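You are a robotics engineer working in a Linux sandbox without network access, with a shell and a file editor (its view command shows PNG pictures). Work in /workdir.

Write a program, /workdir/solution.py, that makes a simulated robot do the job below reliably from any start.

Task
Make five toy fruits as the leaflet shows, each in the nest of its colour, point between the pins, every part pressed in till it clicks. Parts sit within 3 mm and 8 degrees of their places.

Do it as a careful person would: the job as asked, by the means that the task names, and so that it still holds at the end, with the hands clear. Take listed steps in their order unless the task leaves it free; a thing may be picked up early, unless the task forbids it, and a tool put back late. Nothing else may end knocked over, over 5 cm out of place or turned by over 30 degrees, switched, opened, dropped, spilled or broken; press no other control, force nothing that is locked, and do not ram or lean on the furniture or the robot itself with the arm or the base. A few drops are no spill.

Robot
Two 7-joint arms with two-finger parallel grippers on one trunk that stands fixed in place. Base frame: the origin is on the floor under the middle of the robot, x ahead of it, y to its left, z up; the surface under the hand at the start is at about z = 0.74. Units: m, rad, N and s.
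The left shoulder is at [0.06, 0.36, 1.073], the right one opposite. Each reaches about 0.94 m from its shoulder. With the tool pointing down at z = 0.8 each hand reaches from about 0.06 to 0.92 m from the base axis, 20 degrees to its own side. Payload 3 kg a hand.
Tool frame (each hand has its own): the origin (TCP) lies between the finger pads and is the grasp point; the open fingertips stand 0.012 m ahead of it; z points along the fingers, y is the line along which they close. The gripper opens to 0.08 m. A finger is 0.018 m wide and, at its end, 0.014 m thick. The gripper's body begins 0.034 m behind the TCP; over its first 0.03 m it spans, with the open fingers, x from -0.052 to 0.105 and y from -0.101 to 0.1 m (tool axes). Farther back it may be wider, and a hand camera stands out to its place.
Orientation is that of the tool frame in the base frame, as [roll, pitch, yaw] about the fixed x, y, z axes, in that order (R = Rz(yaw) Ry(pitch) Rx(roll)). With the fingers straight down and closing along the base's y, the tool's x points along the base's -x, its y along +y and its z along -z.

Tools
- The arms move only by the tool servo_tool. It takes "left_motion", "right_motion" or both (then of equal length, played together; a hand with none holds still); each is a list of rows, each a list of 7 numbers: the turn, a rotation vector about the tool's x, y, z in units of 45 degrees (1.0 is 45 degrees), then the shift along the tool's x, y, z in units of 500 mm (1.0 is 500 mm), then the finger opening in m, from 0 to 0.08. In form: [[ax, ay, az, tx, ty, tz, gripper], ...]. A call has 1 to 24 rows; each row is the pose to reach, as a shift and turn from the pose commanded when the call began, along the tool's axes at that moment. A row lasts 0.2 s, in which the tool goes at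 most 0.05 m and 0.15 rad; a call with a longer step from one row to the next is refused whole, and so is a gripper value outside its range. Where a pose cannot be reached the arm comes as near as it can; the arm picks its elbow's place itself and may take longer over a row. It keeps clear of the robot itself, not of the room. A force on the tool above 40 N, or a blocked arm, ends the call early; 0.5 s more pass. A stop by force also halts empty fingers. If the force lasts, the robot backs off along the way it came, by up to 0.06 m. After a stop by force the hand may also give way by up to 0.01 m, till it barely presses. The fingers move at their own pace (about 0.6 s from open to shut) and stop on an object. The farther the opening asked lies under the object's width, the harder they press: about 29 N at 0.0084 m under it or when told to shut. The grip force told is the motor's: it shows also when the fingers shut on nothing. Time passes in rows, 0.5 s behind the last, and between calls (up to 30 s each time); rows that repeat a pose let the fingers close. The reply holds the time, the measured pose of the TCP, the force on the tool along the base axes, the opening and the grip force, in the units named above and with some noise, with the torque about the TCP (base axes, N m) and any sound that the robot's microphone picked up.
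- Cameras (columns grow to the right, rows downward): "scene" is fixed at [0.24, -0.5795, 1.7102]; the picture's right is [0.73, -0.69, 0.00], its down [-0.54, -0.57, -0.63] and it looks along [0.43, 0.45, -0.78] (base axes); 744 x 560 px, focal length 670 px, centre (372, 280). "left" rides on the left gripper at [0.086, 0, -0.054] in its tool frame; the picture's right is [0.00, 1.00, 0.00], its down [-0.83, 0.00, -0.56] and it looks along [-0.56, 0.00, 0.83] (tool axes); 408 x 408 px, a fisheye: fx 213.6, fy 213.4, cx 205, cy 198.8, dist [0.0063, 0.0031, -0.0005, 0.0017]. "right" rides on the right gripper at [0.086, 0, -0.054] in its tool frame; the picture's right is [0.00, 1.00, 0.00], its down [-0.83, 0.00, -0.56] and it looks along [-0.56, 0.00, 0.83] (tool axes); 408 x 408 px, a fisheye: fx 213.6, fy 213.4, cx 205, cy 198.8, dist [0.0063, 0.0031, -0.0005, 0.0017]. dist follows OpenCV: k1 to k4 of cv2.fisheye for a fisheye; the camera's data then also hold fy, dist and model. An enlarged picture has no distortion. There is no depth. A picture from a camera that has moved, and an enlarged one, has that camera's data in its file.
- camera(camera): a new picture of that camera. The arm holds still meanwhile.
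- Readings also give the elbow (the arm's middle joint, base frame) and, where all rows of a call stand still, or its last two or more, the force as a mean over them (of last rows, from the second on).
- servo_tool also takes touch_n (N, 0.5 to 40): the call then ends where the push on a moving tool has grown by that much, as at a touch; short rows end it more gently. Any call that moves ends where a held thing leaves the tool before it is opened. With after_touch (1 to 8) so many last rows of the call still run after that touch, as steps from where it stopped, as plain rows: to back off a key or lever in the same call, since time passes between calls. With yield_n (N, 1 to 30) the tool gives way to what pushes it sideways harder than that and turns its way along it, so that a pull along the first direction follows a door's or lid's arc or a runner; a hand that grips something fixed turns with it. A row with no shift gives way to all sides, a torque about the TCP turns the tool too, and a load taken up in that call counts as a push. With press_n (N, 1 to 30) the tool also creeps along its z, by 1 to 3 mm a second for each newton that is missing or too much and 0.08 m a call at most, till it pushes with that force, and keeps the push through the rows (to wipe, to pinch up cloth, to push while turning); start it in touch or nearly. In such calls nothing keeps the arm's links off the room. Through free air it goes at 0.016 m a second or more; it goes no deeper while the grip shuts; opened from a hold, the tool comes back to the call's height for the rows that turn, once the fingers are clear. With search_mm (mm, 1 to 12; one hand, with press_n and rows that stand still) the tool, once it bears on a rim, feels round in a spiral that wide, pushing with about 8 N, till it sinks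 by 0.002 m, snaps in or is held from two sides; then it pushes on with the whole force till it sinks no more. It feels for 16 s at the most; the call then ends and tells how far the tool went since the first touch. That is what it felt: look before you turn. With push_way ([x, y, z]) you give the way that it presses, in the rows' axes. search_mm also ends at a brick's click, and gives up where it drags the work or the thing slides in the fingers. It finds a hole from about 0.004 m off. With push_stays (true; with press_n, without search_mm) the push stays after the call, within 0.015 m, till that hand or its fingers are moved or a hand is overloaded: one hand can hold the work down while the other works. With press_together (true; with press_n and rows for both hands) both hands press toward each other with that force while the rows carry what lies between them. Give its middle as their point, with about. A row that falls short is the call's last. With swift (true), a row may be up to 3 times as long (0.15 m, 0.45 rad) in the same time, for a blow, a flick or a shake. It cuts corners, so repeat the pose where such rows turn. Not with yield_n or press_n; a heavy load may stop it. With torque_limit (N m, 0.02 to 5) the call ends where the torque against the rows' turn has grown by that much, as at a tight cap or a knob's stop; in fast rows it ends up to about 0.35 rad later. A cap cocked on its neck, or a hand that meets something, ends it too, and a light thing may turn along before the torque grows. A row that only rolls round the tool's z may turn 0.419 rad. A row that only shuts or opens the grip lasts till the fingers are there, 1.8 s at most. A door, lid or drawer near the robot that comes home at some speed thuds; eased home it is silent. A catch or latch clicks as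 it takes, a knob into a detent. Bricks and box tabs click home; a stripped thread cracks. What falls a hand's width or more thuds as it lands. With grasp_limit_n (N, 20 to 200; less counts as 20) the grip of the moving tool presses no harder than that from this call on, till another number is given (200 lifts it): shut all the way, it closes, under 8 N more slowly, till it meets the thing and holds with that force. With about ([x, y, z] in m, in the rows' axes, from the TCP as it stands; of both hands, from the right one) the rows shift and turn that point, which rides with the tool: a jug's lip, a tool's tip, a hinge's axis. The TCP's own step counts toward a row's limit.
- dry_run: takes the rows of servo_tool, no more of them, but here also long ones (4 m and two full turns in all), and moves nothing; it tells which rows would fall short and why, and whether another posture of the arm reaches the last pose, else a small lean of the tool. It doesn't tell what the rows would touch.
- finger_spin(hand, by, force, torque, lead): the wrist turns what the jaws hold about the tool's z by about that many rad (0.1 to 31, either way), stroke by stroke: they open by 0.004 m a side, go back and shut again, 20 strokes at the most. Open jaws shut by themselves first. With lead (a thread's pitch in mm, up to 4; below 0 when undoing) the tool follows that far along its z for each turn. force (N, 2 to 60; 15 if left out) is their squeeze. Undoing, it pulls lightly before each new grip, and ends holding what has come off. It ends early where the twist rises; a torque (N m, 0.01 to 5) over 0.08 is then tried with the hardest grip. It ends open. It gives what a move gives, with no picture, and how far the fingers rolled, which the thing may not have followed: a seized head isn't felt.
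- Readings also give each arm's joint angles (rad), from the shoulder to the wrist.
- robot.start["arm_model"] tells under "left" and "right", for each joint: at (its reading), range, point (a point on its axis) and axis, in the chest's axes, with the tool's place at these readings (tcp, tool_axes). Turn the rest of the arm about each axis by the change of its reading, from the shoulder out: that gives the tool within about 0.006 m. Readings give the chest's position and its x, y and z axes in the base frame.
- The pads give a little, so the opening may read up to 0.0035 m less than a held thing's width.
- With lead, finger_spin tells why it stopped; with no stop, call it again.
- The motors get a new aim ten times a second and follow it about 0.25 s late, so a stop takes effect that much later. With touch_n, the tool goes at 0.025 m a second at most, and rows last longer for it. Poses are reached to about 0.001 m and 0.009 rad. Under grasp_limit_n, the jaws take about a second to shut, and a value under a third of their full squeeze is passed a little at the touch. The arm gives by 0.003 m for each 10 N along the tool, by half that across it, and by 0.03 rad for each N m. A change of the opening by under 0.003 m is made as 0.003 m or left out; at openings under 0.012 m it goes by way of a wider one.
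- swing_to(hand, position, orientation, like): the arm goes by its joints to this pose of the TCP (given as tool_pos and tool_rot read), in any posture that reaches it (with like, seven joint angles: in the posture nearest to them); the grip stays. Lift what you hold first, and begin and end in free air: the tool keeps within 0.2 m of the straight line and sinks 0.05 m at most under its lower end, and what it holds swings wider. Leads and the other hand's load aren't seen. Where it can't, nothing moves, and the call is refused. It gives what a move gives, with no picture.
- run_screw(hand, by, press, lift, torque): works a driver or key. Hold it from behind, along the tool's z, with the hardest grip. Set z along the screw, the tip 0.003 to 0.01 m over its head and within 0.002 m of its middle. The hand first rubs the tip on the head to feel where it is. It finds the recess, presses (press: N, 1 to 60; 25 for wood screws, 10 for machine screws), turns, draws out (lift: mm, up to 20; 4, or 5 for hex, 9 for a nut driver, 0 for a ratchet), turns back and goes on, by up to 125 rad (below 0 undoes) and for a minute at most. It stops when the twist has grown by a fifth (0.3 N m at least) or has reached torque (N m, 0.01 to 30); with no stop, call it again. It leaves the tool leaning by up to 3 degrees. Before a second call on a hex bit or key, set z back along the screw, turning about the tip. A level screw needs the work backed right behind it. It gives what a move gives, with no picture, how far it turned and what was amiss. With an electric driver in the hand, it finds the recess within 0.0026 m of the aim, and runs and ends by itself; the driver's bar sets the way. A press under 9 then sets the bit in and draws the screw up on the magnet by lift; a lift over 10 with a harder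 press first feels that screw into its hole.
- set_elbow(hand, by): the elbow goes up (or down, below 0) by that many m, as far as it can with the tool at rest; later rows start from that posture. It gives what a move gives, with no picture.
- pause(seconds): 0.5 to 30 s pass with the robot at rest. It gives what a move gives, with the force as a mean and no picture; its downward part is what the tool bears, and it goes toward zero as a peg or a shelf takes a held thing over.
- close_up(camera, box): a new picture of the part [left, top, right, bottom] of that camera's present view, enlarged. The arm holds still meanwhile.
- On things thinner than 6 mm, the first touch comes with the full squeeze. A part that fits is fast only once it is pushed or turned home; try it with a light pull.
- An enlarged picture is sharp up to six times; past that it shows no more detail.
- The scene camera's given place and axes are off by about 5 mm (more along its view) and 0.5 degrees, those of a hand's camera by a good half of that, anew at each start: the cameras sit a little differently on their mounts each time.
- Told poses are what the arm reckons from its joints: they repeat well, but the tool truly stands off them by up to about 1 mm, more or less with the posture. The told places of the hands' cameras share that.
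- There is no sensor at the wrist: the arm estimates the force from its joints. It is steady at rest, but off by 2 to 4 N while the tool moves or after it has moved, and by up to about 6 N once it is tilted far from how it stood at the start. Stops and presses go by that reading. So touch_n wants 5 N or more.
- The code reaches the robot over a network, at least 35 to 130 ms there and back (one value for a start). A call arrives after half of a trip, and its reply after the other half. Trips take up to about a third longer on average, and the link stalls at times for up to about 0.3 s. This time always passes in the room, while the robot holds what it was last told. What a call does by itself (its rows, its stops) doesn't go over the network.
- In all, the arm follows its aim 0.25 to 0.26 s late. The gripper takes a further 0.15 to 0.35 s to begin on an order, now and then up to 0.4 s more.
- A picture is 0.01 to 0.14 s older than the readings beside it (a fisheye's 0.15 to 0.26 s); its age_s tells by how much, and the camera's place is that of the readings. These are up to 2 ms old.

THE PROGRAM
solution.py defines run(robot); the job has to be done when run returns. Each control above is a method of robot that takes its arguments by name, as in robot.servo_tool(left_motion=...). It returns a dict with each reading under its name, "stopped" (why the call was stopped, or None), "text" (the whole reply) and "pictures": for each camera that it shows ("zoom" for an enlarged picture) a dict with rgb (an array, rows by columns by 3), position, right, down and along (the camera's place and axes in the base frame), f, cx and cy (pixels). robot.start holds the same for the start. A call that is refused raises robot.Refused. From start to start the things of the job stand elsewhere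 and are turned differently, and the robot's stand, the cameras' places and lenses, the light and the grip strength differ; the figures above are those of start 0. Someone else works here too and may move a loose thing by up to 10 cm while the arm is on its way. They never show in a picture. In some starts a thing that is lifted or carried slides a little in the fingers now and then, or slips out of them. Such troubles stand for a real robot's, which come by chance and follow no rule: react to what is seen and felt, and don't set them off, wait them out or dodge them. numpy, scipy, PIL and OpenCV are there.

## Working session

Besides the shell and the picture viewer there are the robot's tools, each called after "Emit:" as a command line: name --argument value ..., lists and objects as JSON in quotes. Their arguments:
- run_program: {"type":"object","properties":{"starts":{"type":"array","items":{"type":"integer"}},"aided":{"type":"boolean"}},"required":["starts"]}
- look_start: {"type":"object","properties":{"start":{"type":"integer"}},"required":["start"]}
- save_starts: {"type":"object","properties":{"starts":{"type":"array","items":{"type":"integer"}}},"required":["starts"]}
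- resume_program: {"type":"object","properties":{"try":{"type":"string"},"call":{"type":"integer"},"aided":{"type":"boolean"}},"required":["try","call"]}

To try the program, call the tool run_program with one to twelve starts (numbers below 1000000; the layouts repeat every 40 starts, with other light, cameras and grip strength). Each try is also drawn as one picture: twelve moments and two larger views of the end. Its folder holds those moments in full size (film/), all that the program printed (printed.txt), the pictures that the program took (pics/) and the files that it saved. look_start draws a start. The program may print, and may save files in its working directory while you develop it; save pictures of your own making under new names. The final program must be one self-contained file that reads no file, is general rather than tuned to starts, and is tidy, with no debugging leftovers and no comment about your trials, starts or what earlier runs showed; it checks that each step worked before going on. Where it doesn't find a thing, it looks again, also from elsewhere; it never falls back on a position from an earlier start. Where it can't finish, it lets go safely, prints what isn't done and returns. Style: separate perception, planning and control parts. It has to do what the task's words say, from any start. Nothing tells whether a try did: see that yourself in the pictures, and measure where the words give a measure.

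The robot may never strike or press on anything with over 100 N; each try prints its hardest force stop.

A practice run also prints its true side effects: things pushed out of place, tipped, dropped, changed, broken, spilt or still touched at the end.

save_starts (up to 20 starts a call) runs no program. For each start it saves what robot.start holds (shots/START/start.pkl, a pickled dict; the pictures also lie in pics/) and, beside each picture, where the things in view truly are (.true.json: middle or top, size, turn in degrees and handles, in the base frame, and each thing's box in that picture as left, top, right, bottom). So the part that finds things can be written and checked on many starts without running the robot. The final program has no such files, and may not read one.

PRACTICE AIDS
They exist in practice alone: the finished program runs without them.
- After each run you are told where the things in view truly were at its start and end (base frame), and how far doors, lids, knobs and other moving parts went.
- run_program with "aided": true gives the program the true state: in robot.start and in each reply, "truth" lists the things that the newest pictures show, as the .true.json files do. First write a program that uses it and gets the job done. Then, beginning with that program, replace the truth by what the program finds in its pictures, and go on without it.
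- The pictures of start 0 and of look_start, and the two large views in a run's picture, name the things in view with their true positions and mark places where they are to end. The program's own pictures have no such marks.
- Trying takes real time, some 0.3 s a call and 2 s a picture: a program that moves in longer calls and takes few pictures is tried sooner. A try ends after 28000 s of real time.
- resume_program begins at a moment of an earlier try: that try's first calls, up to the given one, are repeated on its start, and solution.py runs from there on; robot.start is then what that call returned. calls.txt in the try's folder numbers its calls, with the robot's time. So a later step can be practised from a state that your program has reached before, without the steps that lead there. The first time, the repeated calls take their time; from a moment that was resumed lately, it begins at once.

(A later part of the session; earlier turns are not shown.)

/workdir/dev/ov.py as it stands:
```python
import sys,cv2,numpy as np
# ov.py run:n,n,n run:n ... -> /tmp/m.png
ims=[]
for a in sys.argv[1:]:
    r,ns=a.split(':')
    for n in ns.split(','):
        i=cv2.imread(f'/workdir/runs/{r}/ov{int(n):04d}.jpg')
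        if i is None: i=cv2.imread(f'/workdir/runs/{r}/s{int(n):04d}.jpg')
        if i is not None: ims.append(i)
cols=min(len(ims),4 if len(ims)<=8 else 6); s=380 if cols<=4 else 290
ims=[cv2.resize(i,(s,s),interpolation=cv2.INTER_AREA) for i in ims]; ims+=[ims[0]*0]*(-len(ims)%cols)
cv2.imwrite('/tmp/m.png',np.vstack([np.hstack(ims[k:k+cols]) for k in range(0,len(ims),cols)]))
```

```bash
cd /workdir && python3 dev/ov.py 048_start51:492,506,516,528,536; cp /tmp/m.png /tmp/m1.png; cat dev/x_stuck.py | head -40; grep -n "grasp_limit" -r src dev/*.py | head; ls runs/048_start52 runs/048_start52/film | head -40 | tr '\n' ' '
```

```text
# ---- experiment helpers (dev only) ----
import pickle
class Proxy:
    def __init__(self, robot, number):
        self._r = robot
        self.start = dict(pickle.load(open(f'/workdir/shots/{number}/start.pkl', 'rb')))
        self.start.update({k: v for k, v in robot.start.items() if k not in ('pictures',)})
        if 'left_tool_pos' not in robot.start:
            self.start.update({k: v for k, v in robot.pause(seconds=0.5).items() if k != 'pictures'})
    def __getattr__(self, name):
        return getattr(self._r, name)
def snap(hand, name, point=None, radius=0.035):
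    v = hand.look(transform(hand.pose, np.array([0, 0, 0.008])) if point is None else point, radius)
    im = np.clip(255 * (v.image / 255) ** 0.7, 0, 255).astype(np.uint8)
    cv2.putText(im, f'{name} {hand.opening*1e3:.1f}', (2, 30), 0, 0.6, (255, 0, 0), 2)
    cv2.imwrite(f's{_S["n"]:04d}.jpg', im[..., ::-1])
    return v

def run(robot):
    job = Job(Proxy(robot, 8)); w = job.world
    job.hands['left'].mount = CAMERA_MOUNT @ twist(np.array([-0.4, -0.1, 5.1, -0.1, -0.2, 0]))
    job.hands['right'].mount = CAMERA_MOUNT @ twist(np.array([-4.4, 0.8, -7.1, 0, -0.3, -0.2]))
    w.jig = shift(0.5796, -0.1338, 0.7517)
    w.nests = [Nest(c, o, {}) for c, o in zip(['orange', 'yellow', 'red', 'purple', 'green'], LABEL_OFFSETS)]
    nest = w.nests[0]; back = w.part_for('back', nest); back.pose = w.seat('back', nest); back.seated = True; back.missing = False; nest.parts['back'] = back
    part = w.part_for('sprig', nest); part.missing = False
    hand = job.hands['right']; job.active = 'right'
    hand.grasp = Grasp('right', LEAF_HOLD, 0, 0, False); seat = w.seat('sprig', nest)
    hand.grip = inverse(hand.grasp.tool(seat)) @ seat
    try: job.stand_back(hand, part, seat)
    except Trouble as t:
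        print(t); job.recover()
    job.assemble('sprig', nest)
runs/048_start52: calls.txt film film.png groove0161.pkl groove0163.pkl groove0875.pkl groove0877.pkl groove0912.pkl groove0914.pkl groove0945.pkl groove0947.pkl groove0979.pkl groove0981.pkl log.txt ov0026.jpg ov0034.jpg ov0035.jpg ov0036.jpg ov0037.jpg ov0038.jpg ov0039.jpg ov0040.jpg ov0041.jpg ov0042.jpg ov0043.jpg ov0044.jpg ov0053.jpg ov0054.jpg ov0055.jpg ov0056.jpg ov0058.jpg ov0060.jpg ov0062.jpg ov0065.jpg ov0066.jpg ov0067.jpg ov0076.jpg ov0077.jpg ov0088.jpg 
```

View /tmp/m1.png

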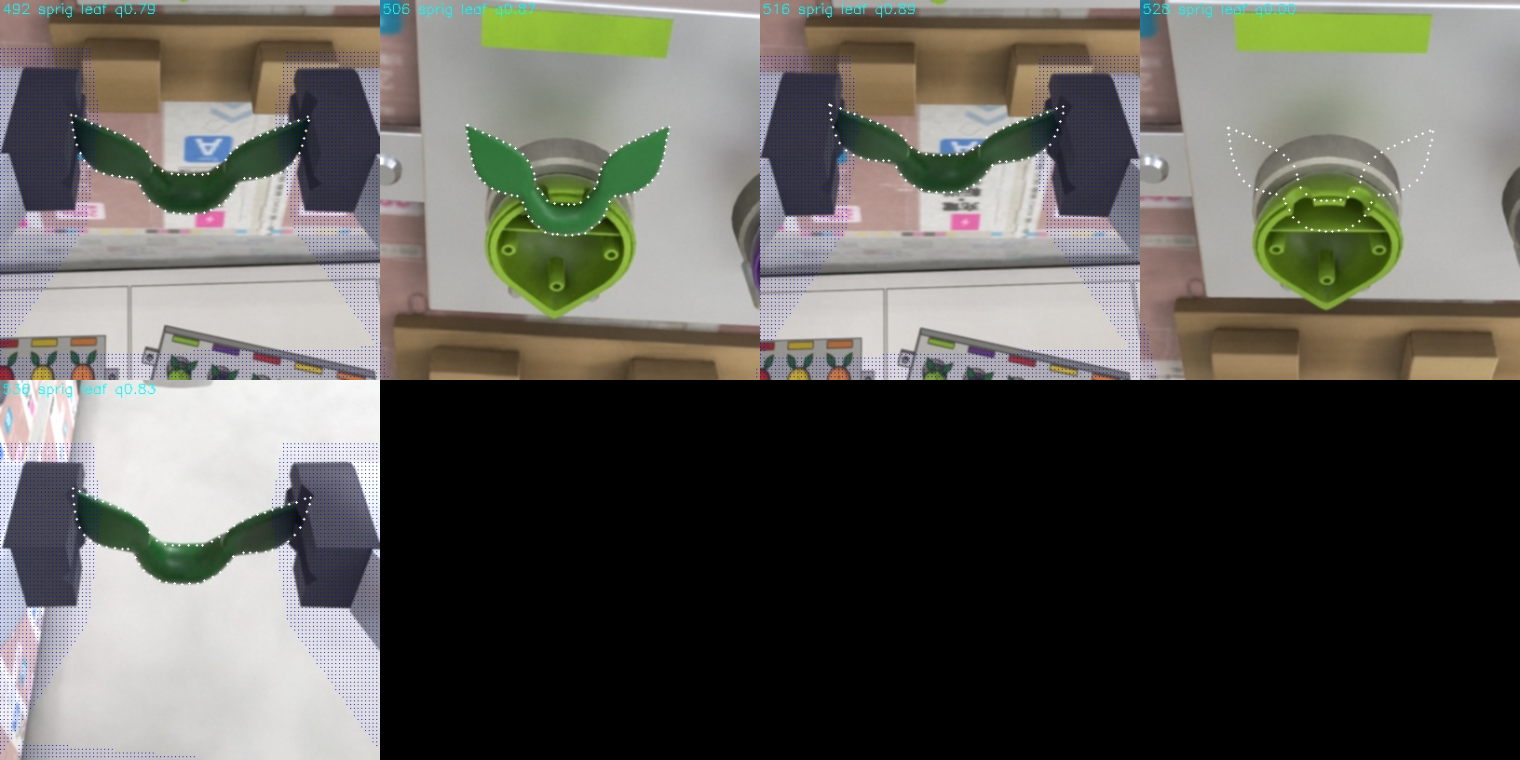

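View /workdir/runs/048_start52/film.png

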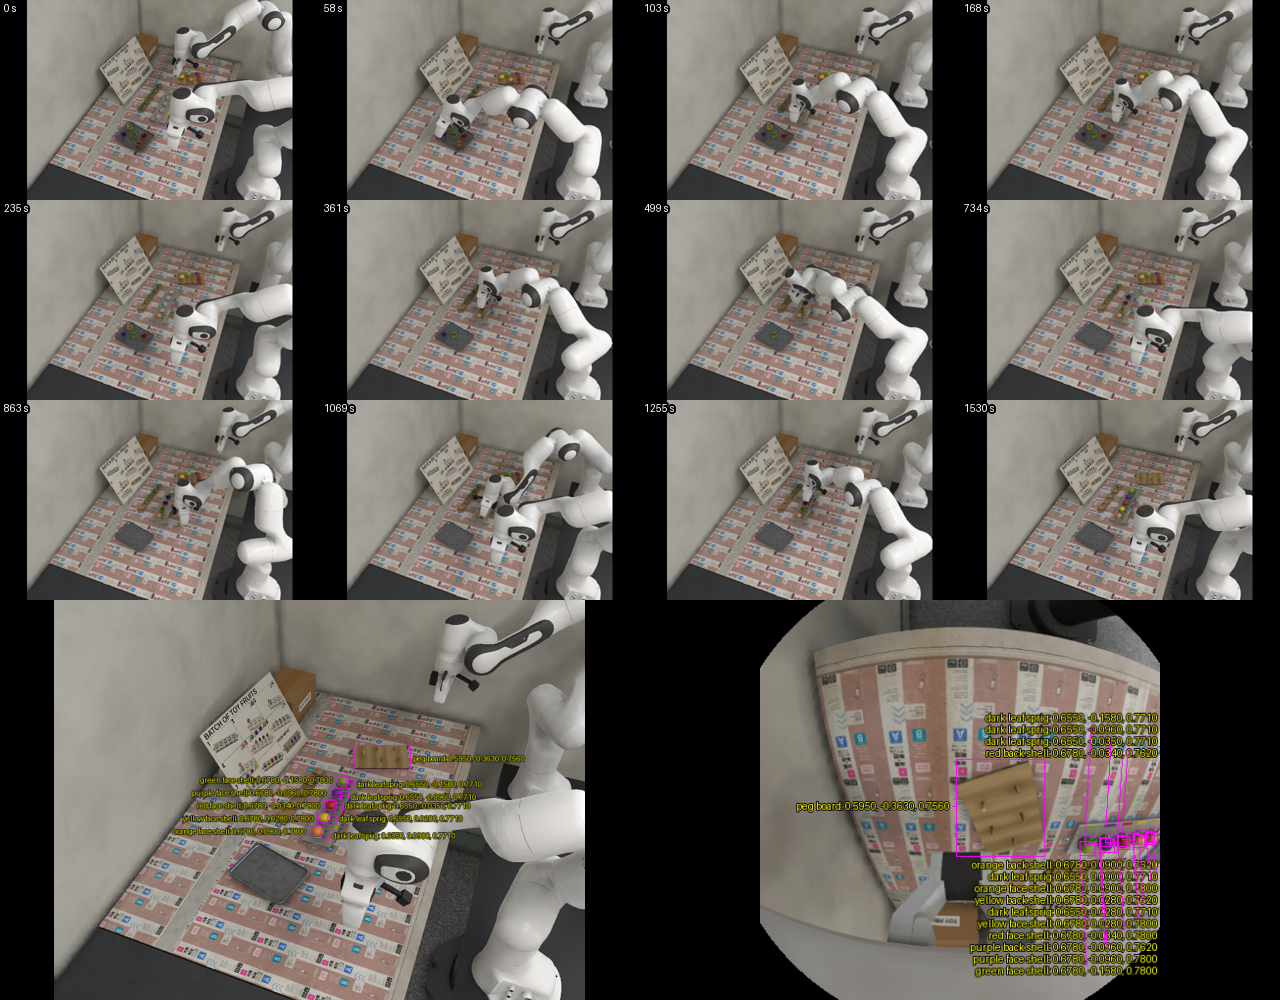

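```bash
cd /workdir && ls && wc -l src/*.py && cat src/p0*.py src/p1*.py
```

```text
build.sh
dev
pics
runs
shots
solution.py
src
src_v2
src_v3
start0
   84 src/p0_head.py
   87 src/p1_models.py
  413 src/p2_vision.py
  524 src/p3_plan.py
  168 src/p4_control.py
  440 src/p5_job.py
 1716 total
"""Assemble five toy fruits (back shell, leaf sprig, face shell) in the nests of a jig.

The file has three parts. Perception fits shape models to the pictures of the hand
cameras, planning chooses arms and grasps, and control carries the steps out and checks
them. Poses are 4 x 4 matrices in the base frame; lengths are in m, angles in degrees.
"""
import copy
import itertools
from collections import Counter
from dataclasses import dataclass, field

import cv2
import numpy as np
from scipy.ndimage import gaussian_filter1d
from scipy.optimize import linear_sum_assignment
from scipy.signal import lfilter
from scipy.spatial import cKDTree
from scipy.spatial.transform import Rotation

MM = 0.001


# ---------------------------------------------------------------------------------------
# Geometry
# ---------------------------------------------------------------------------------------

def rigid(position=(0, 0, 0), rotation=np.eye(3)):
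    pose = np.eye(4)
    pose[:3, :3], pose[:3, 3] = rotation, position
    return pose


def shift(x=0.0, y=0.0, z=0.0):
    return rigid((x, y, z))


def turn(axis, degrees):
    return rigid(rotation=Rotation.from_euler(axis, degrees, degrees=True).as_matrix())


def twist(six):
    """The pose for a shift in mm followed by a rotation vector in degrees."""
    return rigid(six[:3] * MM, cv2.Rodrigues(np.radians(six[3:]))[0])


def inverse(pose):
    return rigid(-pose[:3, 3] @ pose[:3, :3], pose[:3, :3].T)


def transform(pose, points):
    return points @ pose[:3, :3].T + pose[:3, 3]


def rotation_vector(pose):
    return Rotation.from_matrix(pose[:3, :3]).as_rotvec(degrees=True)


def distance(a, b):
    return np.linalg.norm(a[:3, 3] - b[:3, 3])


def angle(a, b):
    return np.linalg.norm(rotation_vector(inverse(a) @ b))


def heading(pose):
    return np.degrees(np.arctan2(pose[1, 0], pose[0, 0]))


def lean(pose):
    """How far the pose's z axis is off the upward vertical."""
    return np.degrees(np.arccos(np.clip(pose[2, 2], -1, 1)))


def tool_lean(tool):
    return 180 - lean(tool)


def unit(vectors):
    return vectors / (np.linalg.norm(vectors, axis=-1, keepdims=True) + 1e-12)


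def grid(*axes):
    return np.stack(np.meshgrid(*axes, indexing="ij"), -1).reshape(-1, len(axes))


# ---------------------------------------------------------------------------------------
# Shapes of the parts, the jig and the hand
#
# A part's frame has x toward the fruit's point and z up as the part lies in the finished
# fruit. A shell's origin is the middle of its round rim; a sprig's lies between its stems.
# ---------------------------------------------------------------------------------------

SHELL_RADIUS = 17.1 * MM
TABLE_Z = 0.74
LABEL_Z = TABLE_Z + 12 * MM
PART_Z = TABLE_Z + 20 * MM
WORK_X, WORK_Y = (0.3, 1.0), (-0.7, 0.5)
LEAFLET_SIZE, LEAFLET_LEAN = (0.42, 0.3), 28.5
NEST_PITCH = 62 * MM
NEST_FROM_LABEL = shift(44.5 * MM, 0, 18 * MM)
SEAT_ON_BACK = {"sprig": shift(-20 * MM, 0, 1 * MM), "face": shift(0, 0, 1.3 * MM)}

HAND_DOWN = turn("y", 180)
CAMERA_MOUNT = shift(0.086, 0, -0.054) @ turn("y", -34.2) @ turn("z", 90)
FINGERTIP = 12 * MM


def shell_points(hollow_up):
    """Surface points of a half shell: a sphere drawn out to a point, with two notches."""
    def profile(azimuth):
        cone = np.arccos(17 / 23.8)
        flank = 17 / np.cos(np.clip(cone - np.abs(azimuth), 0, None))
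        return np.minimum(flank, 23.2)

    along, around = grid(np.radians(np.arange(0, 180.1, 0.75)),
                         np.radians(np.arange(0, 180.1, 1.0))).T
    rim = np.c_[np.cos(along), np.sin(along)] * profile(along)[:, None]
    points = np.c_[rim[:, 0], rim[:, 1] * np.cos(around), rim[:, 1] * np.sin(around)]
    edge = points[points[:, 2] < 1e-6]
    rings = [edge * (1 - inset / 17) for inset in np.linspace(0, 2, 7)]
    if hollow_up:
        points[:, 2] = np.minimum(points[:, 2], 15.7)
        rings += [edge * (1 - inset / 17) - [0, 0, lip]
                  for inset, lip in grid([0.8, 1.4, 2.0], [0.4, 0.8])]
    else:
        groove = 0.64 * np.exp(-(points[:, 1] / 1.9) ** 2) * np.clip(points[:, 2] / 5, 0, 1)
        points *= (1 - groove / 17)[:, None]
    points = np.vstack([points] + rings)

    sin, cos = np.sin(np.radians(24)), np.cos(np.radians(24))
    across = np.abs(points[:, 1]) * cos + points[:, 0] * sin
    depth = np.maximum(points[:, 2], 0) + 1e-3
    widen = np.maximum(3.4 / np.hypot(across, depth) - 1, 0) * (points[:, 0] < 0)
    points += widen[:, None] * np.c_[across * sin, across * cos * np.sign(points[:, 1]),
                                     depth * (points[:, 2] >= 0)]
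    return points * [1, 1, -1 if hollow_up else 1] * SHELL_RADIUS / 17


def sprig_points():
    """Surface points of a sprig: a U-shaped stalk with a leaf at each end."""
    knots = np.array([[9.43, 0, 3.3], [9.09, 3.03, 3.22], [6.98, 5.59, 2.71], [1.79, 7.88, 2.01]])
    x, y, radius = (np.interp(np.linspace(0, 3, 60), range(4), k) for k in knots.T)
    tangent = unit(gaussian_filter1d(np.c_[x, y], 5, axis=0, order=1, mode="nearest"))
    tangent[0] = 0, 1
    ring = np.linspace(0, 2 * np.pi, 100, endpoint=False)[:, None]
    stalk = np.stack([x + radius * tangent[:, 1] * np.cos(ring),
                      y - radius * tangent[:, 0] * np.cos(ring), radius * np.sin(ring)], -1)

    t = np.linspace(0, 1, 90)
    width = np.interp(t, np.linspace(0, 1, 8), [1.89, 3.8, 5.07, 5.46, 4.9, 3.57, 1.9, 0.15])
    root, tip = np.r_[knots[3, :2], 0], np.array([-14.33, 19.82, -0.29])
    side = unit(np.cross(tip - root, [0, 0, 1]))
    leaf = root + t[:, None] * (tip - root) + (width * np.cos(ring))[..., None] * side
    leaf[..., 2] += 5.4 * t * (1 - t) + 1.46 * np.sqrt(width / 5) * np.sin(ring)
    half = np.vstack([stalk.reshape(-1, 3), leaf.reshape(-1, 3)])
    return np.vstack([half, half * [1, -1, 1]]) * MM


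def finger_clouds(opening):
    """Corner points of each finger in the tool's frame, with a margin."""
    tip = grid([-0.010, 0.010], [-0.002, 0.015], [-0.007, 0.013])
    root = grid([-0.013, 0.013], [0.015, 0.03], [-0.034])
    corners = np.vstack([tip, root]) + [0, opening / 2, 0]
    return [corners, corners * [1, -1, 1]]


def thin_out(points, spacing):
    """One point for each cell of a grid: the one that lies farthest out."""
    points = points[np.argsort(-np.linalg.norm(points, axis=1))]
    return points[np.unique(np.round(points / spacing), axis=0, return_index=True)[1]]
```

```bash
cd /workdir && cat src/p3*.py
```

```text
# ---------------------------------------------------------------------------------------
# Planning
# ---------------------------------------------------------------------------------------

KINDS = ("back", "sprig", "face")


@dataclass(eq=False)
class Part:
    kind: str
    colour: str
    pose: np.ndarray = None         # where it was last seen or left
    missing: bool = True            # has to be looked for
    stray: bool = False             # has to be looked at from several sides
    hidden: bool = False            # lies as expected, though a single picture did not show that
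    pressed: bool = False           # has been pressed since it was last laid down
    seated: bool = False
    failed: list = field(default_factory=list)      # grasps that did not get hold of it

    def __str__(self):
        return "sprig" if self.kind == "sprig" else f"{self.colour} {self.kind} shell"

    def cloud(self):
        return transform(self.pose, SHAPES[self.kind].sparse)


@dataclass(eq=False)
class Nest:
    colour: str
    offset: float
    parts: dict                     # those that have clicked home, by kind

    def add(self, part, seat):
        part.pose, part.seated, part.stray, part.pressed = seat, True, False, False
        self.parts[part.kind] = part

    def remove_top(self):
        _, part = self.parts.popitem()
        part.seated = False
        return part


@dataclass
class Slab:
    """A flat, rectangular thing on the table; a tray's rim stands higher than its floor."""
    pose: np.ndarray
    size: tuple
    floor: float
    rim: float

    def covers(self, point):
        return np.all(np.abs(transform(inverse(self.pose), point)[:2]) < np.array(self.size) / 2)

    def cloud(self):
        xs, ys = (np.linspace(-0.5, 0.5, int(length / 0.006)) * length for length in self.size)
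        return transform(self.pose, np.vstack([grid(xs, ys[[0, -1]], [self.rim]), grid(xs[[0, -1]], ys, [self.rim]),
                                               grid(xs[::2], ys[::2], [self.floor - 3 * MM])]))


def slab_under(kind, poses):
    """The tray, rest or board on which the five parts of a kind are laid out."""
    middle, sides, yaw = cv2.minAreaRect(np.float32([pose[:2, 3] / MM for pose in poses]))
    pose = shift(middle[0] * MM, middle[1] * MM, TABLE_Z) @ turn("z", yaw + 90 * (sides[0] < sides[1]))
    return Slab(pose, *HOLDER_SLABS[kind])


class World:
    """What is known of the table and the things on it."""

    def __init__(self):
        self.jig = None
        self.leaflet = None
        self.nests = []
        self.layout = []            # kinds and poses of the parts as they were laid out
        self.holders = []           # the slabs on which they lay
        self.parts = [Part(kind, colour) for colour in FRUIT_COLOURS for kind in ("back", "face")]
        self.parts += [Part("sprig", "leaf") for _ in FRUIT_COLOURS]

    def loose(self, colour):
        return [part for part in self.parts if part.colour == colour and not part.seated]

    def placed(self, without=()):
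        """The parts whose places are known."""
        return [part for part in self.parts if not part.missing and part not in without]

    def joints(self):
        return sum(len(nest.parts) for nest in self.nests)

    def steps(self):
        """The steps that can be taken now, in the leaflet's order: one whole fruit, then the
        other four kind by kind."""
        return [(kind, nest) for batch in (self.nests[:1], self.nests[1:])
                for stage, kind in enumerate(KINDS) for nest in batch if len(nest.parts) == stage]

    def note_layout(self):
        """Remember where the holders stand, and order the parts from left to right."""
        self.layout = [(part.kind, part.pose) for part in self.placed()]
        for kind in KINDS:
            poses = [part.pose for part in self.placed() if part.kind == kind]
            if len(poses) == len(FRUIT_COLOURS):
                self.holders.append(slab_under(kind, poses))
        self.parts.sort(key=lambda part: np.inf if part.missing else -part.pose[1, 3])

    def part_for(self, kind, nest):
        alike = [part for part in self.parts if part.kind == kind and part.colour in ("leaf", nest.colour)]
        return alike[self.nests.index(nest) if kind == "sprig" else 0]

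    def label(self, nest):
        return self.jig @ shift(y=nest.offset)

    def seat(self, kind, nest):
        """Where a part belongs; one that goes on the back shell halves that shell's turn in the nest."""
        in_nest = self.label(nest) @ NEST_FROM_LABEL
        if kind == "back":
            return in_nest
        back = nest.parts["back"].pose
        return back @ SEAT_ON_BACK[kind] @ turn("z", heading(inverse(back) @ in_nest) / 2)

    def on_its_back(self, face, pose, within):
        """Whether a face shell at pose lies on its back shell, against which its rim doesn't show."""
        return any(other.colour == face.colour and distance(other.pose @ SEAT_ON_BACK["face"], pose) < within
                   for other in self.placed([face]))

    def slabs(self):
        plate = [] if self.jig is None else [Slab(self.jig @ shift(0.036, 0, -0.012), *JIG_SLAB)]
        return self.holders + plate

    def floor(self, point):
        """Height of the table or of the slab under a point."""
        return TABLE_Z + max((slab.floor for slab in self.slabs() if slab.covers(point)), default=0)

    def lookalikes(self, colour, parts, margin):
        """Point clouds of what could be mistaken for a part of a colour: labels, prints, given parts."""
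        clouds = [transform(self.label(nest), LABEL_CORNERS * MM)
                  for nest in self.nests if nest.colour == colour]
        clouds += [part.cloud() for part in parts if part.colour == colour]
        clouds = [cloud + margin * unit(cloud - cloud.mean(0)) for cloud in clouds]
        if self.leaflet is not None:
            prints = LEAFLET_POINTS[LEAFLET_POINTS[:, 2] > 0.03]
            clouds.append(transform(self.leaflet @ turn("y", LEAFLET_LEAN), prints))
        return clouds

    def assign(self, colour, sightings):
        """Match what was seen of a colour with its loose parts; those that have moved are strays."""
        parts = self.loose(colour)
        costs = np.array([[0.08 * (part.kind != kind) - 0.01 * fit.quality
                           + (0.1 if part.pose is None else min(distance(part.pose, fit.pose), 0.1))
                           for kind, fit in sightings] for part in parts])
        matches = dict(zip(*linear_sum_assignment(costs.reshape(len(parts), len(sightings)))))
        for index, part in enumerate(parts):
            if index not in matches:
                part.missing = True
                continue
            kind, fit = sightings[matches[index]]
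            pose = fit.pose if part.kind == kind else fit.pose @ turn("x", 180)
            if part.missing or distance(part.pose, pose) > 8 * MM or angle(part.pose, pose) > 20:
                part.stray = part.pose is not None or part.kind != kind or fit.quality < GOOD_FIT
                part.pose, part.missing = pose, False

    def obstacles(self, without=()):
        """A point cloud of everything that the hand should not touch, the table apart."""
        clouds = [thing.cloud() for thing in self.placed(without) + self.slabs()]
        clouds += [transform(pose, HOLDER_POINTS[kind]) for kind, pose in self.layout]
        if self.jig is not None:
            clouds.append(transform(self.jig, JIG_POINTS))
        if self.leaflet is not None:
            clouds.append(transform(self.leaflet @ turn("y", LEAFLET_LEAN), LEAFLET_POINTS))
        return np.vstack(clouds + [np.zeros((1, 3))])


def jig_points():
    ring = np.radians(np.arange(0, 360, 15))
    nest = np.vstack([np.c_[17 * np.cos(ring), 17 * np.sin(ring), np.full(len(ring), -9)],
                      grid([19.6], [-10.5, 10.5], [-2])]) * MM
    return np.vstack([transform(shift(y=offset) @ NEST_FROM_LABEL, nest) for offset in LABEL_OFFSETS])


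JIG_POINTS = jig_points()
JIG_SLAB = (0.09, 0.32), 0.012, 0.012
HOLDER_SLABS = {"back": ((0.21, 0.15), 0.004, 0.014), "sprig": ((0.3, 0.044), 0.008, 0.008),
                "face": ((0.2, 0.13), 0.009, 0.009)}
HOLDER_POINTS = {"back": np.zeros((0, 3)), "face": grid([0], [0], [0, 0.006, 0.012]),
                 "sprig": grid([-0.016, -0.003, 0.01], [-0.014, 0, 0.014], [-0.004])}
LEAFLET_POINTS = grid([-0.005], np.linspace(-0.56, 0.56, 25) * LEAFLET_SIZE[0],
                      np.linspace(0, LEAFLET_SIZE[1], 16))


def hand_boxes(opening):
    """Fingers, body, camera and wrist as boxes (pose, half sizes) in the tool's frame."""
    boxes = [(shift(0, 0, -0.067), (0.030, 0.104, 0.036)),
             (shift(-0.038, 0, -0.075), (0.017, 0.025, 0.032)),
             (CAMERA_MOUNT @ shift(z=-0.014), (0.025, 0.025, 0.018)),
             (shift(0, 0, -0.2), (0.055, 0.055, 0.11))]
    for side in (-1, 1):
        boxes += [(shift(0, side * (opening / 2 + 0.007), 0.003), (0.0085, 0.007, 0.009)),
                  (shift(0, side * (opening / 2 + 0.011), -0.007) @ turn("x", side * 27)
                   @ shift(z=-0.012), (0.0105, 0.0045, 0.014))]
    return boxes


def clearance(tool, opening, obstacles):
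    """The least gap between the hand and the obstacles or the table."""
    gaps = []
    for pose, half in hand_boxes(opening):
        pose = tool @ pose
        outside = np.abs(transform(inverse(pose), obstacles)) - half
        gaps.append(np.min(np.linalg.norm(np.maximum(outside, 0), axis=1)
                           + np.minimum(outside.max(1), 0)))
        gaps.append(pose[2, 3] - np.abs(pose[2, :3]) @ half - TABLE_Z + 3 * MM)
    return min(gaps)


class Arm:
    """The reach of one arm and the range of its last joint, from the robot's own model."""

    def __init__(self, start, side):
        model = start["arm_model"][side]
        chest = rigid(start["chest position"], np.array(start["chest axes"]).T)
        joints = transform(chest, np.array(model["point"]))
        tool = chest @ rigid(model["tcp"], np.array(model["tool_axes"]).T)
        self.side = side
        self.shoulder = joints[1]
        self.length = np.linalg.norm(joints[3] - joints[1]) + np.linalg.norm(joints[5] - joints[3])
        wrist = transform(inverse(tool), joints[5])
        self.wrist_aside, self.wrist_back = np.hypot(*wrist[:2]), wrist[2]
        sense = np.sign(model["axis"][6][2])
        self.middle_yaw = (heading(tool @ HAND_DOWN) - self.bearing(tool)
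                           + sense * np.degrees(np.mean(model["range"][6]) - model["at"][6]))
        self.yaw_range = np.degrees(np.ptp(model["range"][6])) / 2 - 10

    def bearing(self, tool):
        x, y, _ = tool[:3, 3] - self.shoulder
        return np.degrees(np.arctan2(y, x))

    def easiest_yaw(self, tool):
        """The middle of the wrist's range; a tool that lies nearly level is turned by the forearm."""
        return self.bearing(tool) + self.middle_yaw if tool_lean(tool) < 65 else 0

    def yaw(self, tool):
        """The tool's turn about the vertical, unwound the way the wrist has to make it."""
        x, y, z, w = Rotation.from_matrix((tool @ HAND_DOWN)[:3, :3]).as_quat()
        middle = self.easiest_yaw(tool)
        return middle + (np.degrees(2 * np.arctan2(z, w)) - middle + 180) % 360 - 180

    def reserve(self, tool):
        """How much farther the arm could stretch; below 0 if it cannot take the pose."""
        if abs(self.yaw(tool) - self.easiest_yaw(tool)) > self.yaw_range:
            return -1.0
        x, y, z = transform(inverse(tool), self.shoulder)
        return self.length - np.hypot(np.hypot(x, y) - self.wrist_aside, z - self.wrist_back)

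    def between(self, start, end):
        """Poses from start to end, a row apart, easing in and out."""
        yaws = self.yaw(start), self.yaw(end)
        first, last = (turn("z", -yaw) @ pose for yaw, pose in zip(yaws, (start, end)))
        swing = rotation_vector(inverse(first) @ last)
        rows = max(distance(start, end) / 0.03, (abs(yaws[1] - yaws[0]) + np.linalg.norm(swing)) / 5.4)
        shares = np.linspace(0, 1, int(rows) + 2)[1:]
        return [rigid(start[:3, 3] + s * (end - start)[:3, 3],
                      (turn("z", yaws[0] + s * (yaws[1] - yaws[0])) @ first
                       @ twist(np.r_[0, 0, 0, s * swing]))[:3, :3])
                for s in shares ** 2 * (3 - 2 * shares)]


TRAVEL_Z = TABLE_Z + 0.09
LOOK_DISTANCE = 0.058


def look_pose(tool, point):
    """The tool, turned as given, stood back so that its camera sees a point past the fingers."""
    return rigid(point, tool[:3, :3]) @ shift(z=-LOOK_DISTANCE)


def plan_looks(arm, point, obstacles):
    """Up to three poses that show a point from different sides, and how good a set they are."""
    bearing = arm.bearing(rigid(point))
    options = []
    for yaw, tilt in grid(np.arange(-140, 141, 20), [0, 15, 30, 45]):
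        tool = turn("z", bearing) @ turn("y", -tilt) @ turn("z", yaw) @ HAND_DOWN
        tool = look_pose(tool, point) @ shift(z=-0.015)
        sight = unit((tool @ CAMERA_MOUNT)[:3, 3] - point)
        if sight[2] > 0.5 and arm.reserve(tool) > 5 * MM and clearance(tool, 0.08, obstacles) > 0.012:
            options.append((tool, sight, 0.002 * (tilt + 0.5 * abs(yaw))))
    best = (-np.inf, [])
    for chosen in itertools.combinations(options, min(3, len(options))):
        tools, sights, costs = zip(*chosen) if chosen else ((), (), ())
        apart = min((np.linalg.norm(a - b) for a, b in itertools.combinations(sights, 2)), default=-1)
        if min(apart, 0.7) - sum(costs) > best[0]:
            best = (min(apart, 0.7) - sum(costs), sorted(tools, key=arm.yaw))
    return best


def route(arm, start, end, opening, obstacles):
    """Corners of a way over the things on the table, drawn back from whatever is in the way."""
    if distance(start, end) < 0.02 and angle(start, end) < 15:
        return [end]
    best = (-np.inf, None)
    for back, extra in sorted(itertools.product((0, 0.05, 0.1, 0.2), (0, 0.03, 0.07)), key=sum):
        over = [shift(z=max(0, TRAVEL_Z + extra - pose[2, 3])) @ pose for pose in (start, end)]
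        corners = [start, over[0], shift(-back) @ over[0], shift(-back) @ over[1], over[1], end]
        corners = [b for a, b in zip(corners, corners[1:]) if not np.allclose(a, b)]
        poses = [pose for a, b in zip([start] + corners, corners) for pose in arm.between(a, b)
                 if min(distance(pose, start), distance(pose, end)) > 0.015
                 or min(angle(pose, start), angle(pose, end)) > 10]
        gap = min((min(clearance(pose, opening, obstacles), 3 * arm.reserve(pose) + 0.01)
                   for pose in poses), default=1)
        if gap > 0.012:
            return corners
        best = max(best, (gap, corners), key=lambda entry: entry[0])
    return best[1]


@dataclass(frozen=True, eq=False)
class Hold:
    """A way to grip a part: across its width, the pads bearing on a line through a point."""
    point: np.ndarray
    depth: float                    # where that line lies along the fingers, from the TCP
    width: float
    azimuths: tuple                 # turns about the part's z at which the pads still fit


def point_hold(azimuth):
    """A hold between the point of a shell and its round side."""
    x, y, _ = transform(turn("z", -azimuth), np.array([23.2 * MM, 0, 0]))
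    width = SHELL_RADIUS + abs(y)
    return Hold(shift(x / 2, y - np.sign(y) * width / 2), 6.5 * MM, width, (azimuth,))


SHELL_AZIMUTHS = (0, -12, 12, -22, 22, -42, 42)
DEEP_HOLD = Hold(shift(), 6.5 * MM, 2 * SHELL_RADIUS, SHELL_AZIMUTHS)
TIP_HOLD = Hold(shift(z=MM), 10 * MM, 2 * SHELL_RADIUS, SHELL_AZIMUTHS)
LEAF_HOLD = Hold(shift(-10 * MM, 0, 0.5 * MM), 4.3 * MM, 39.7 * MM, (0,))
ROOT_HOLD = Hold(shift(0.5 * MM, 0, 0.5 * MM), 4.3 * MM, 39 * MM, (0,))
FORK_HOLD = Hold(shift(0, 2 * MM), 4.3 * MM, 22 * MM, (-90,))
# Holds that only serve to fetch a part out of a tight spot.
POINT_HOLDS = [point_hold(azimuth) for azimuth in (-66, 66, 90)]
SINGLE_LEAF_HOLDS = [Hold(shift(-15.8 * MM, side * 7.4 * MM, 0.5 * MM), 4.3 * MM, 11 * MM, (-36.5 * side,))
                     for side in (-1, 1)]
# The giver's hold and azimuth, and the taker's, whose fingers pass each other in a handover.
HANDOVERS = {(DEEP_HOLD, 42): (DEEP_HOLD, -42), (DEEP_HOLD, -42): (DEEP_HOLD, 42),
             (LEAF_HOLD, 0): (FORK_HOLD, -90), (ROOT_HOLD, 0): (FORK_HOLD, -90),
             (FORK_HOLD, -90): (LEAF_HOLD, 0)}


@dataclass(frozen=True)
class Grasp:
    side: str
    hold: Hold
    azimuth: float
    pitch: float
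    flipped: bool

    def tool(self, pose, floor=0.0):
        """The tool's pose on a part that lies at pose, with the fingertips clear of the floor."""
        tool = (pose @ turn("z", self.azimuth) @ self.hold.point @ turn("y", self.pitch)
                @ turn("z", 180 * self.flipped) @ HAND_DOWN @ shift(z=-self.hold.depth))
        tips = transform(tool, grid([-0.008, 0.008], [-0.03, 0.03], [FINGERTIP]))
        shallowest = FINGERTIP - 0.5 * MM - self.hold.depth
        return tool @ shift(z=-np.clip(floor + 0.7 * MM - tips[:, 2].min(), 0, shallowest))

    def resemblance(self, other):
        if self.hold is not other.hold or abs(self.azimuth - other.azimuth) > 15:
            return 0
        posture = (self.side, self.flipped) == (other.side, other.flipped)
        return 1 + (posture and abs(self.pitch - other.pitch) < 8)


@dataclass
class Transfer:
    grasp: Grasp
    target: str                     # "seat", "table" or "other hand"
    goal: np.ndarray                # of the part
    cost: float


def reach_cost(arm, tool):
    reserve = arm.reserve(tool)
    return np.inf if reserve < 2 * MM else max(0, 0.02 - reserve) / MM * 2.5


def best_opening(tool, width, obstacles):
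    """The opening that shares the room fairly between a part and its neighbours, and that room."""
    openings = width + np.array([9, 7, 5, 3.5]) * MM
    rooms = [min((opening - width) / 2, clearance(tool, opening, obstacles)) for opening in openings]
    return openings[np.argmax(rooms)], max(rooms)


def crowding_cost(tool, width, obstacles):
    gap = min(clearance(tool, width + 4 * MM, obstacles),
              clearance(tool @ shift(z=-LOOK_DISTANCE), 0.06, obstacles))
    return np.inf if gap < -4 * MM else max(0, 2.5 * MM - gap) / MM * 15


def free_place(world, part):
    """A place on the bare table in front of the jig."""
    others = [pose for _, pose in world.layout] + [other.pose for other in world.placed([part])]
    places = [world.jig @ shift(x, y) for x, y in grid([-0.1, -0.14, -0.18], np.linspace(-0.1, 0.2, 7))]
    return min(places, key=lambda place: abs(place[1, 3]) + 0.5 * distance(place, world.jig)
               + 10 * max(0, 0.13 - min((distance(place, pose) for pose in others), default=1)))


def rest_poses(world, part):
    """Poses in which a part can lie on the bare table, either way up, with their costs."""
    place = free_place(world, part)
    rests = []
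    for yaw, roll in grid(np.arange(-150, 181, 30), [0, 180]):
        pose = place @ turn("z", yaw) @ turn("x", roll)
        pose[2, 3] += TABLE_Z - transform(pose, SHAPES[part.kind].coarse)[:, 2].min()
        rests.append((abs(yaw) / 6 + roll, pose))
    return rests


def laying_cost(arm, tool):
    return reach_cost(arm, tool) + 0.2 * tool_lean(tool) if tool_lean(tool) < 55 else np.inf


def plan_rest(world, arm, part, grip):
    """The pose in which a held part is best laid on the table."""
    options = [(cost + laying_cost(arm, pose @ inverse(grip)), pose) for cost, pose in rest_poses(world, part)
               if clearance(pose @ inverse(grip), 0.05, np.zeros((1, 3))) > -5 * MM]
    upright_hand = rigid(free_place(world, part)[:3, 3], (HAND_DOWN @ grip)[:3, :3])
    return min(options + [(1000, upright_hand)], key=lambda entry: entry[0])[1]


def plan_handover(world, arms, part, grasp):
    """The other hand's grasp on a held part, from its far side, and the part's pose as they meet."""
    side = next(side for side in arms if side != grasp.side)
    hold, azimuth = HANDOVERS[grasp.hold, grasp.azimuth]
    pitch = 0 if abs(grasp.pitch) > 90 else 180
    place = shift(free_place(world, part)[0, 3], 0, TABLE_Z + 0.15)
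    facing = turn("x", pitch - 90 * np.sign(arms[side].shoulder[1]))
    options = []
    for roll, flipped in itertools.product(range(0, 360, 10), (False, True)):
        taker, meeting = Grasp(side, hold, azimuth, pitch, flipped), place @ facing @ turn("z", roll)
        cameras = [each.tool(meeting)[:3, 0] @ unit(np.array([-1, 0, 1])) for each in (grasp, taker)]
        options.append((min(cameras), taker, meeting))
    return max(options, key=lambda entry: entry[0])[1:]


def grasps(arms, part, floor):
    """Every grasp that comes at a part from above."""
    if part.kind == "sprig":
        lies_flat = (part.pose @ LEAF_HOLD.point)[2, 3] < floor + 7 * MM
        holds = [ROOT_HOLD if lies_flat else LEAF_HOLD] + SINGLE_LEAF_HOLDS
    else:
        holds = [DEEP_HOLD] + POINT_HOLDS + [TIP_HOLD] * (part.kind == "face")
    for hold in holds:
        for azimuth, pitch in itertools.product(hold.azimuths, range(-180, 180, 5)):
            if lean(part.pose @ turn("z", azimuth) @ turn("y", pitch)) < 53:
                for side, flipped in itertools.product(arms, (False, True)):
                    yield Grasp(side, hold, azimuth, pitch, flipped)


def picking_cost(arm, part, grasp, tool):
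    cost = reach_cost(arm, tool) + 0.4 * tool_lean(tool) + 0.3 * abs(grasp.azimuth) + 60 * abs(tool[2, 1])
    if grasp.hold is ROOT_HOLD:
        # Flat leaves are caught by the pads' lower corners: the fingers point toward the stalk.
        cost += 200 * abs(tool[:2, 2] @ unit(part.pose[:2, 0]) - 0.31)
    return cost


def plan_transfer(world, arms, part, nest, active):
    """The cheapest next move for a part: to its seat, to the table for a new grip, or to the other
    hand, which turns it over."""
    floor = world.floor(part.pose[:3, 3])
    seat = world.seat(part.kind, nest)
    rests = rest_poses(world, part)
    rested = distance(part.pose, rests[0][1]) < 0.04
    options = []
    for grasp in grasps(arms, part, floor):
        arm = arms[grasp.side]
        pick = grasp.tool(part.pose, floor)
        cost = (picking_cost(arm, part, grasp, pick) + 4 * (grasp.side != active)
                + 25 * sum(map(grasp.resemblance, part.failed)))
        if cost == np.inf:
            continue
        from_part = inverse(part.pose) @ pick
        covers_back = part.kind == "face" and grasp.hold is DEEP_HOLD
        if abs(grasp.azimuth) < 25 and abs(grasp.pitch) <= 40 and not covers_back:
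            tool = seat @ from_part
            seating = reach_cost(arm, tool) + 0.8 * tool_lean(tool) + 12 * grasp.flipped
            options.append((Transfer(grasp, "seat", seat, cost + seating), pick))
        if abs(grasp.pitch) >= 155 and (grasp.hold, grasp.azimuth) in HANDOVERS:
            options.append((Transfer(grasp, "other hand", None, cost + 120), pick))
        for rest_cost, pose in rests:
            if pose[2, :3] @ from_part[:3, 2] < -0.55:
                idle = rested and abs(lean(pose) - lean(part.pose)) < 20
                resting = rest_cost + laying_cost(arm, pose @ from_part) + (200 if idle else 45)
                options.append((Transfer(grasp, "table", pose, cost + resting), pick))

    beneath = list(nest.parts.values())
    at_pick = world.obstacles([part] + (beneath if lies_near(part, seat) else []))
    at_goal = world.obstacles([part] + beneath)
    best, least, crowding = None, np.inf, {}
    for option, pick in sorted(options, key=lambda entry: entry[0].cost):
        if option.cost >= least:
            break
        width = option.grasp.hold.width
        if option.grasp not in crowding:
            crowding[option.grasp] = crowding_cost(pick, width, at_pick)
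        option.cost += crowding[option.grasp]
        if option.cost < least and option.goal is not None:
            option.cost += crowding_cost(option.goal @ inverse(part.pose) @ pick, width, at_goal)
        if option.cost < least:
            best, least = option, option.cost
    return best


def agree(pose, other):
    return distance(pose, other) < 3 * MM and angle(pose, other) < 6


def lies_near(part, seat):
    return distance(part.pose, seat) < 6 * MM and angle(part.pose, seat) < 20


def lies_in_place(part, seat, clicked):
    """Whether a part lies on its seat so well that a push will take it home, or that it may stay."""
    off = inverse(seat) @ part.pose
    x, y, z = off[:3, 3] / MM
    return (np.hypot(x, y) < (3 if clicked else 2.2) and -2.5 < z < 4 and lean(off) < 7
            and abs(heading(off)) < (7 if clicked else 3.5))
```

```bash
cd /workdir && cat src/p4*.py
```

```text
# ---------------------------------------------------------------------------------------
# Control
# ---------------------------------------------------------------------------------------

EMPTY_GRIP = 1.5 * MM
ELBOW_UP = [0, 0, 0, 2, 0, 1, 0]


class Trouble(Exception):
    """A step did not work out; the job looks again and tries anew."""


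class Link:
    """Calls to the robot, with its latest readings and a count of the joints that were heard to close."""

    def __init__(self, robot):
        self.robot = robot
        self.readings = robot.start
        self.clicks = 0

    def call(self, name, **arguments):
        try:
            reply = getattr(self.robot, name)(**arguments)
        except self.robot.Refused as refusal:
            raise Trouble(f"{name} was refused: {refusal}") from refusal
        if "left_tool_pos" in reply:
            self.readings = reply
        sounds = " ".join(line for line in reply["text"].splitlines() if line.startswith("heard"))
        self.clicks += sounds.count("snap") + sounds.count("click") - sounds.count("pop")
        return reply


class Hand:
    """One gripper with its camera."""

    def __init__(self, link, side):
        self.link, self.side = link, side
        self.arm = Arm(link.robot.start, side)
        self.jaws = float(np.clip(self.opening, 0, 0.08))
        self.mount = CAMERA_MOUNT
        self.white = np.ones(3, np.float32)
        self.load = None                # the part that it holds
        self.grasp = None               # how that part was taken
        self.grip = None                # its pose in the tool's frame

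    @property
    def pose(self):
        readings = self.link.readings
        return rigid(readings[self.side + "_tool_pos"],
                     Rotation.from_euler("xyz", readings[self.side + "_tool_rot"]).as_matrix())

    @property
    def opening(self):
        return self.link.readings[self.side + "_opening"]

    @property
    def twisted(self):
        """Whether the elbow has wandered to the side, which costs the wrist its range."""
        return abs(self.link.readings[self.side + "_joint angles"][2]) > 0.9

    def untwist(self):
        """Draw back into free air, as far as the arm comes, and bring the elbow up there."""
        x, y, z = self.pose[:3, 3]
        if z < 0.95:
            for place in (x, y, z + 0.05), (min(x, 0.55), y, 0.97):
                self.follow(self.arm.between(self.pose, rigid(place, self.pose[:3, :3])))
        readings = self.link.readings
        self.link.call("swing_to", hand=self.side, position=readings[self.side + "_tool_pos"],
                       orientation=readings[self.side + "_tool_rot"], like=ELBOW_UP)

    def play(self, steps, **options):
        """Play rows given as poses in the tool's present frame; return why they stopped, if so."""
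        rows = [[*map(float, np.r_[rotation_vector(step) / 45, step[:3, 3] / 0.5]), self.jaws]
                for step in steps]
        stopped = self.link.call("servo_tool", **{self.side + "_motion": rows}, **options)["stopped"]
        if self.load is not None and self.opening < EMPTY_GRIP:
            raise Trouble(f"the {self.load} slipped out of the fingers")
        return stopped

    def follow(self, poses):
        poses = poses + poses[-1:] * 2
        for first in range(0, len(poses), 16):
            here = inverse(self.pose)
            stopped = self.play([here @ pose for pose in poses[first:first + 16]])
            if stopped:
                raise Trouble(f"the {self.side} arm {stopped}")

    def move(self, *corners, exact=False):
        """Go by straight lines; an exact move then takes out what the arm fell short by."""
        legs = zip((self.pose,) + corners, corners)
        self.follow([pose for start, end in legs for pose in self.arm.between(start, end)])
        goal = corners[-1]
        for _ in range(2):
            if distance(self.pose, goal) > (0.35 * MM if exact else 5 * MM):
                self.follow(self.arm.between(self.pose, goal))
        if distance(self.pose, goal) > (2.5 * MM if exact else 20 * MM):
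            raise Trouble(f"the {self.side} arm fell short")

    def feel_toward(self, goal, force=7):
        """Go ever more slowly toward a pose until it is reached; return whether the hand touched."""
        step = inverse(self.pose) @ goal
        way = np.r_[step[:3, 3] / MM, rotation_vector(step)]
        shares = 1 - np.linspace(1, 0, 21)[1:] ** 2.2
        return bool(self.play([twist(share * way) for share in shares], touch_n=force))

    def rise(self, height):
        self.move(shift(z=height) @ self.pose)

    def back_off(self, length):
        self.move(self.pose @ shift(z=-length))

    def set_jaws(self, opening):
        if opening != self.jaws:
            self.jaws = float(min(opening, 0.08))
            self.play([np.eye(4)] * 3)

    def take(self, part, pose, grasp):
        """Shut the fingers on a part that lies at pose."""
        grip, width = inverse(self.pose) @ pose, grasp.hold.width
        self.set_jaws(0.0)
        if not -6 * MM < self.opening - width < 3 * MM:
            self.set_jaws(width + 7 * MM)
            raise Trouble(f"the fingers missed the {part}")
        self.load, self.grasp, self.grip = part, grasp, grip

    def release(self, gap=7 * MM):
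        """Open the fingers a little; return the part that they held."""
        part, self.load = self.load, None
        self.set_jaws(self.opening + gap)
        return part

    def push_down(self):
        """Push straight down, harder and harder until something clicks."""
        clicks = self.link.clicks
        for force in (16, 23, 30):
            if self.link.clicks <= clicks:
                down = [float(-component) for component in self.pose[2, :3]]
                self.play([np.eye(4)] * 10, press_n=force, push_way=down)

    def look(self, point, radius):
        """An enlarged picture of what lies within a radius of a point."""
        camera = self.pose @ self.mount
        lens = self.link.robot.start["pictures"][self.side]
        size = np.array(lens["rgb"].shape[1::-1])
        local = transform(inverse(camera), point)
        off_axis = np.arctan2(np.hypot(*local[:2]), local[2])
        middle = unit(local[:2]) * off_axis * lens["f"] + [lens["cx"], lens["cy"]]
        half = np.clip(np.arctan(radius / np.linalg.norm(local)) * lens["f"], 30, 140)
        middle = np.clip(middle, half, size - half)
        box = [int(round(value)) for value in (*(middle - half), *(middle + half))]
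        picture = self.link.call("close_up", camera=self.side, box=box)["pictures"]["zoom"]
        fingers = [transform(self.pose, cloud) for cloud in finger_clouds(self.opening)]
        return View(picture, camera, self.white).without(fingers)

    def calibrate(self):
        """Learn the camera's tint and, from the pads that it sees, its true place on the hand."""
        picture = self.link.call("camera", camera=self.side)["pictures"][self.side]
        self.white = white_balance(picture["rgb"][40:230, 60:350])
        views = [self.look(transform(self.pose, np.array([0, side * (self.opening / 2 + 0.005), 0.003])),
                           0.02) for side in (-1, 1)]
        for view in views:
            view.pose, view.blind = CAMERA_MOUNT, 0 * view.blind
        fit = calibrate_mount(views, self.opening)
        if fit.quality > 0.6:
            self.mount = fit.pose
        return fit.quality > 0.6
```

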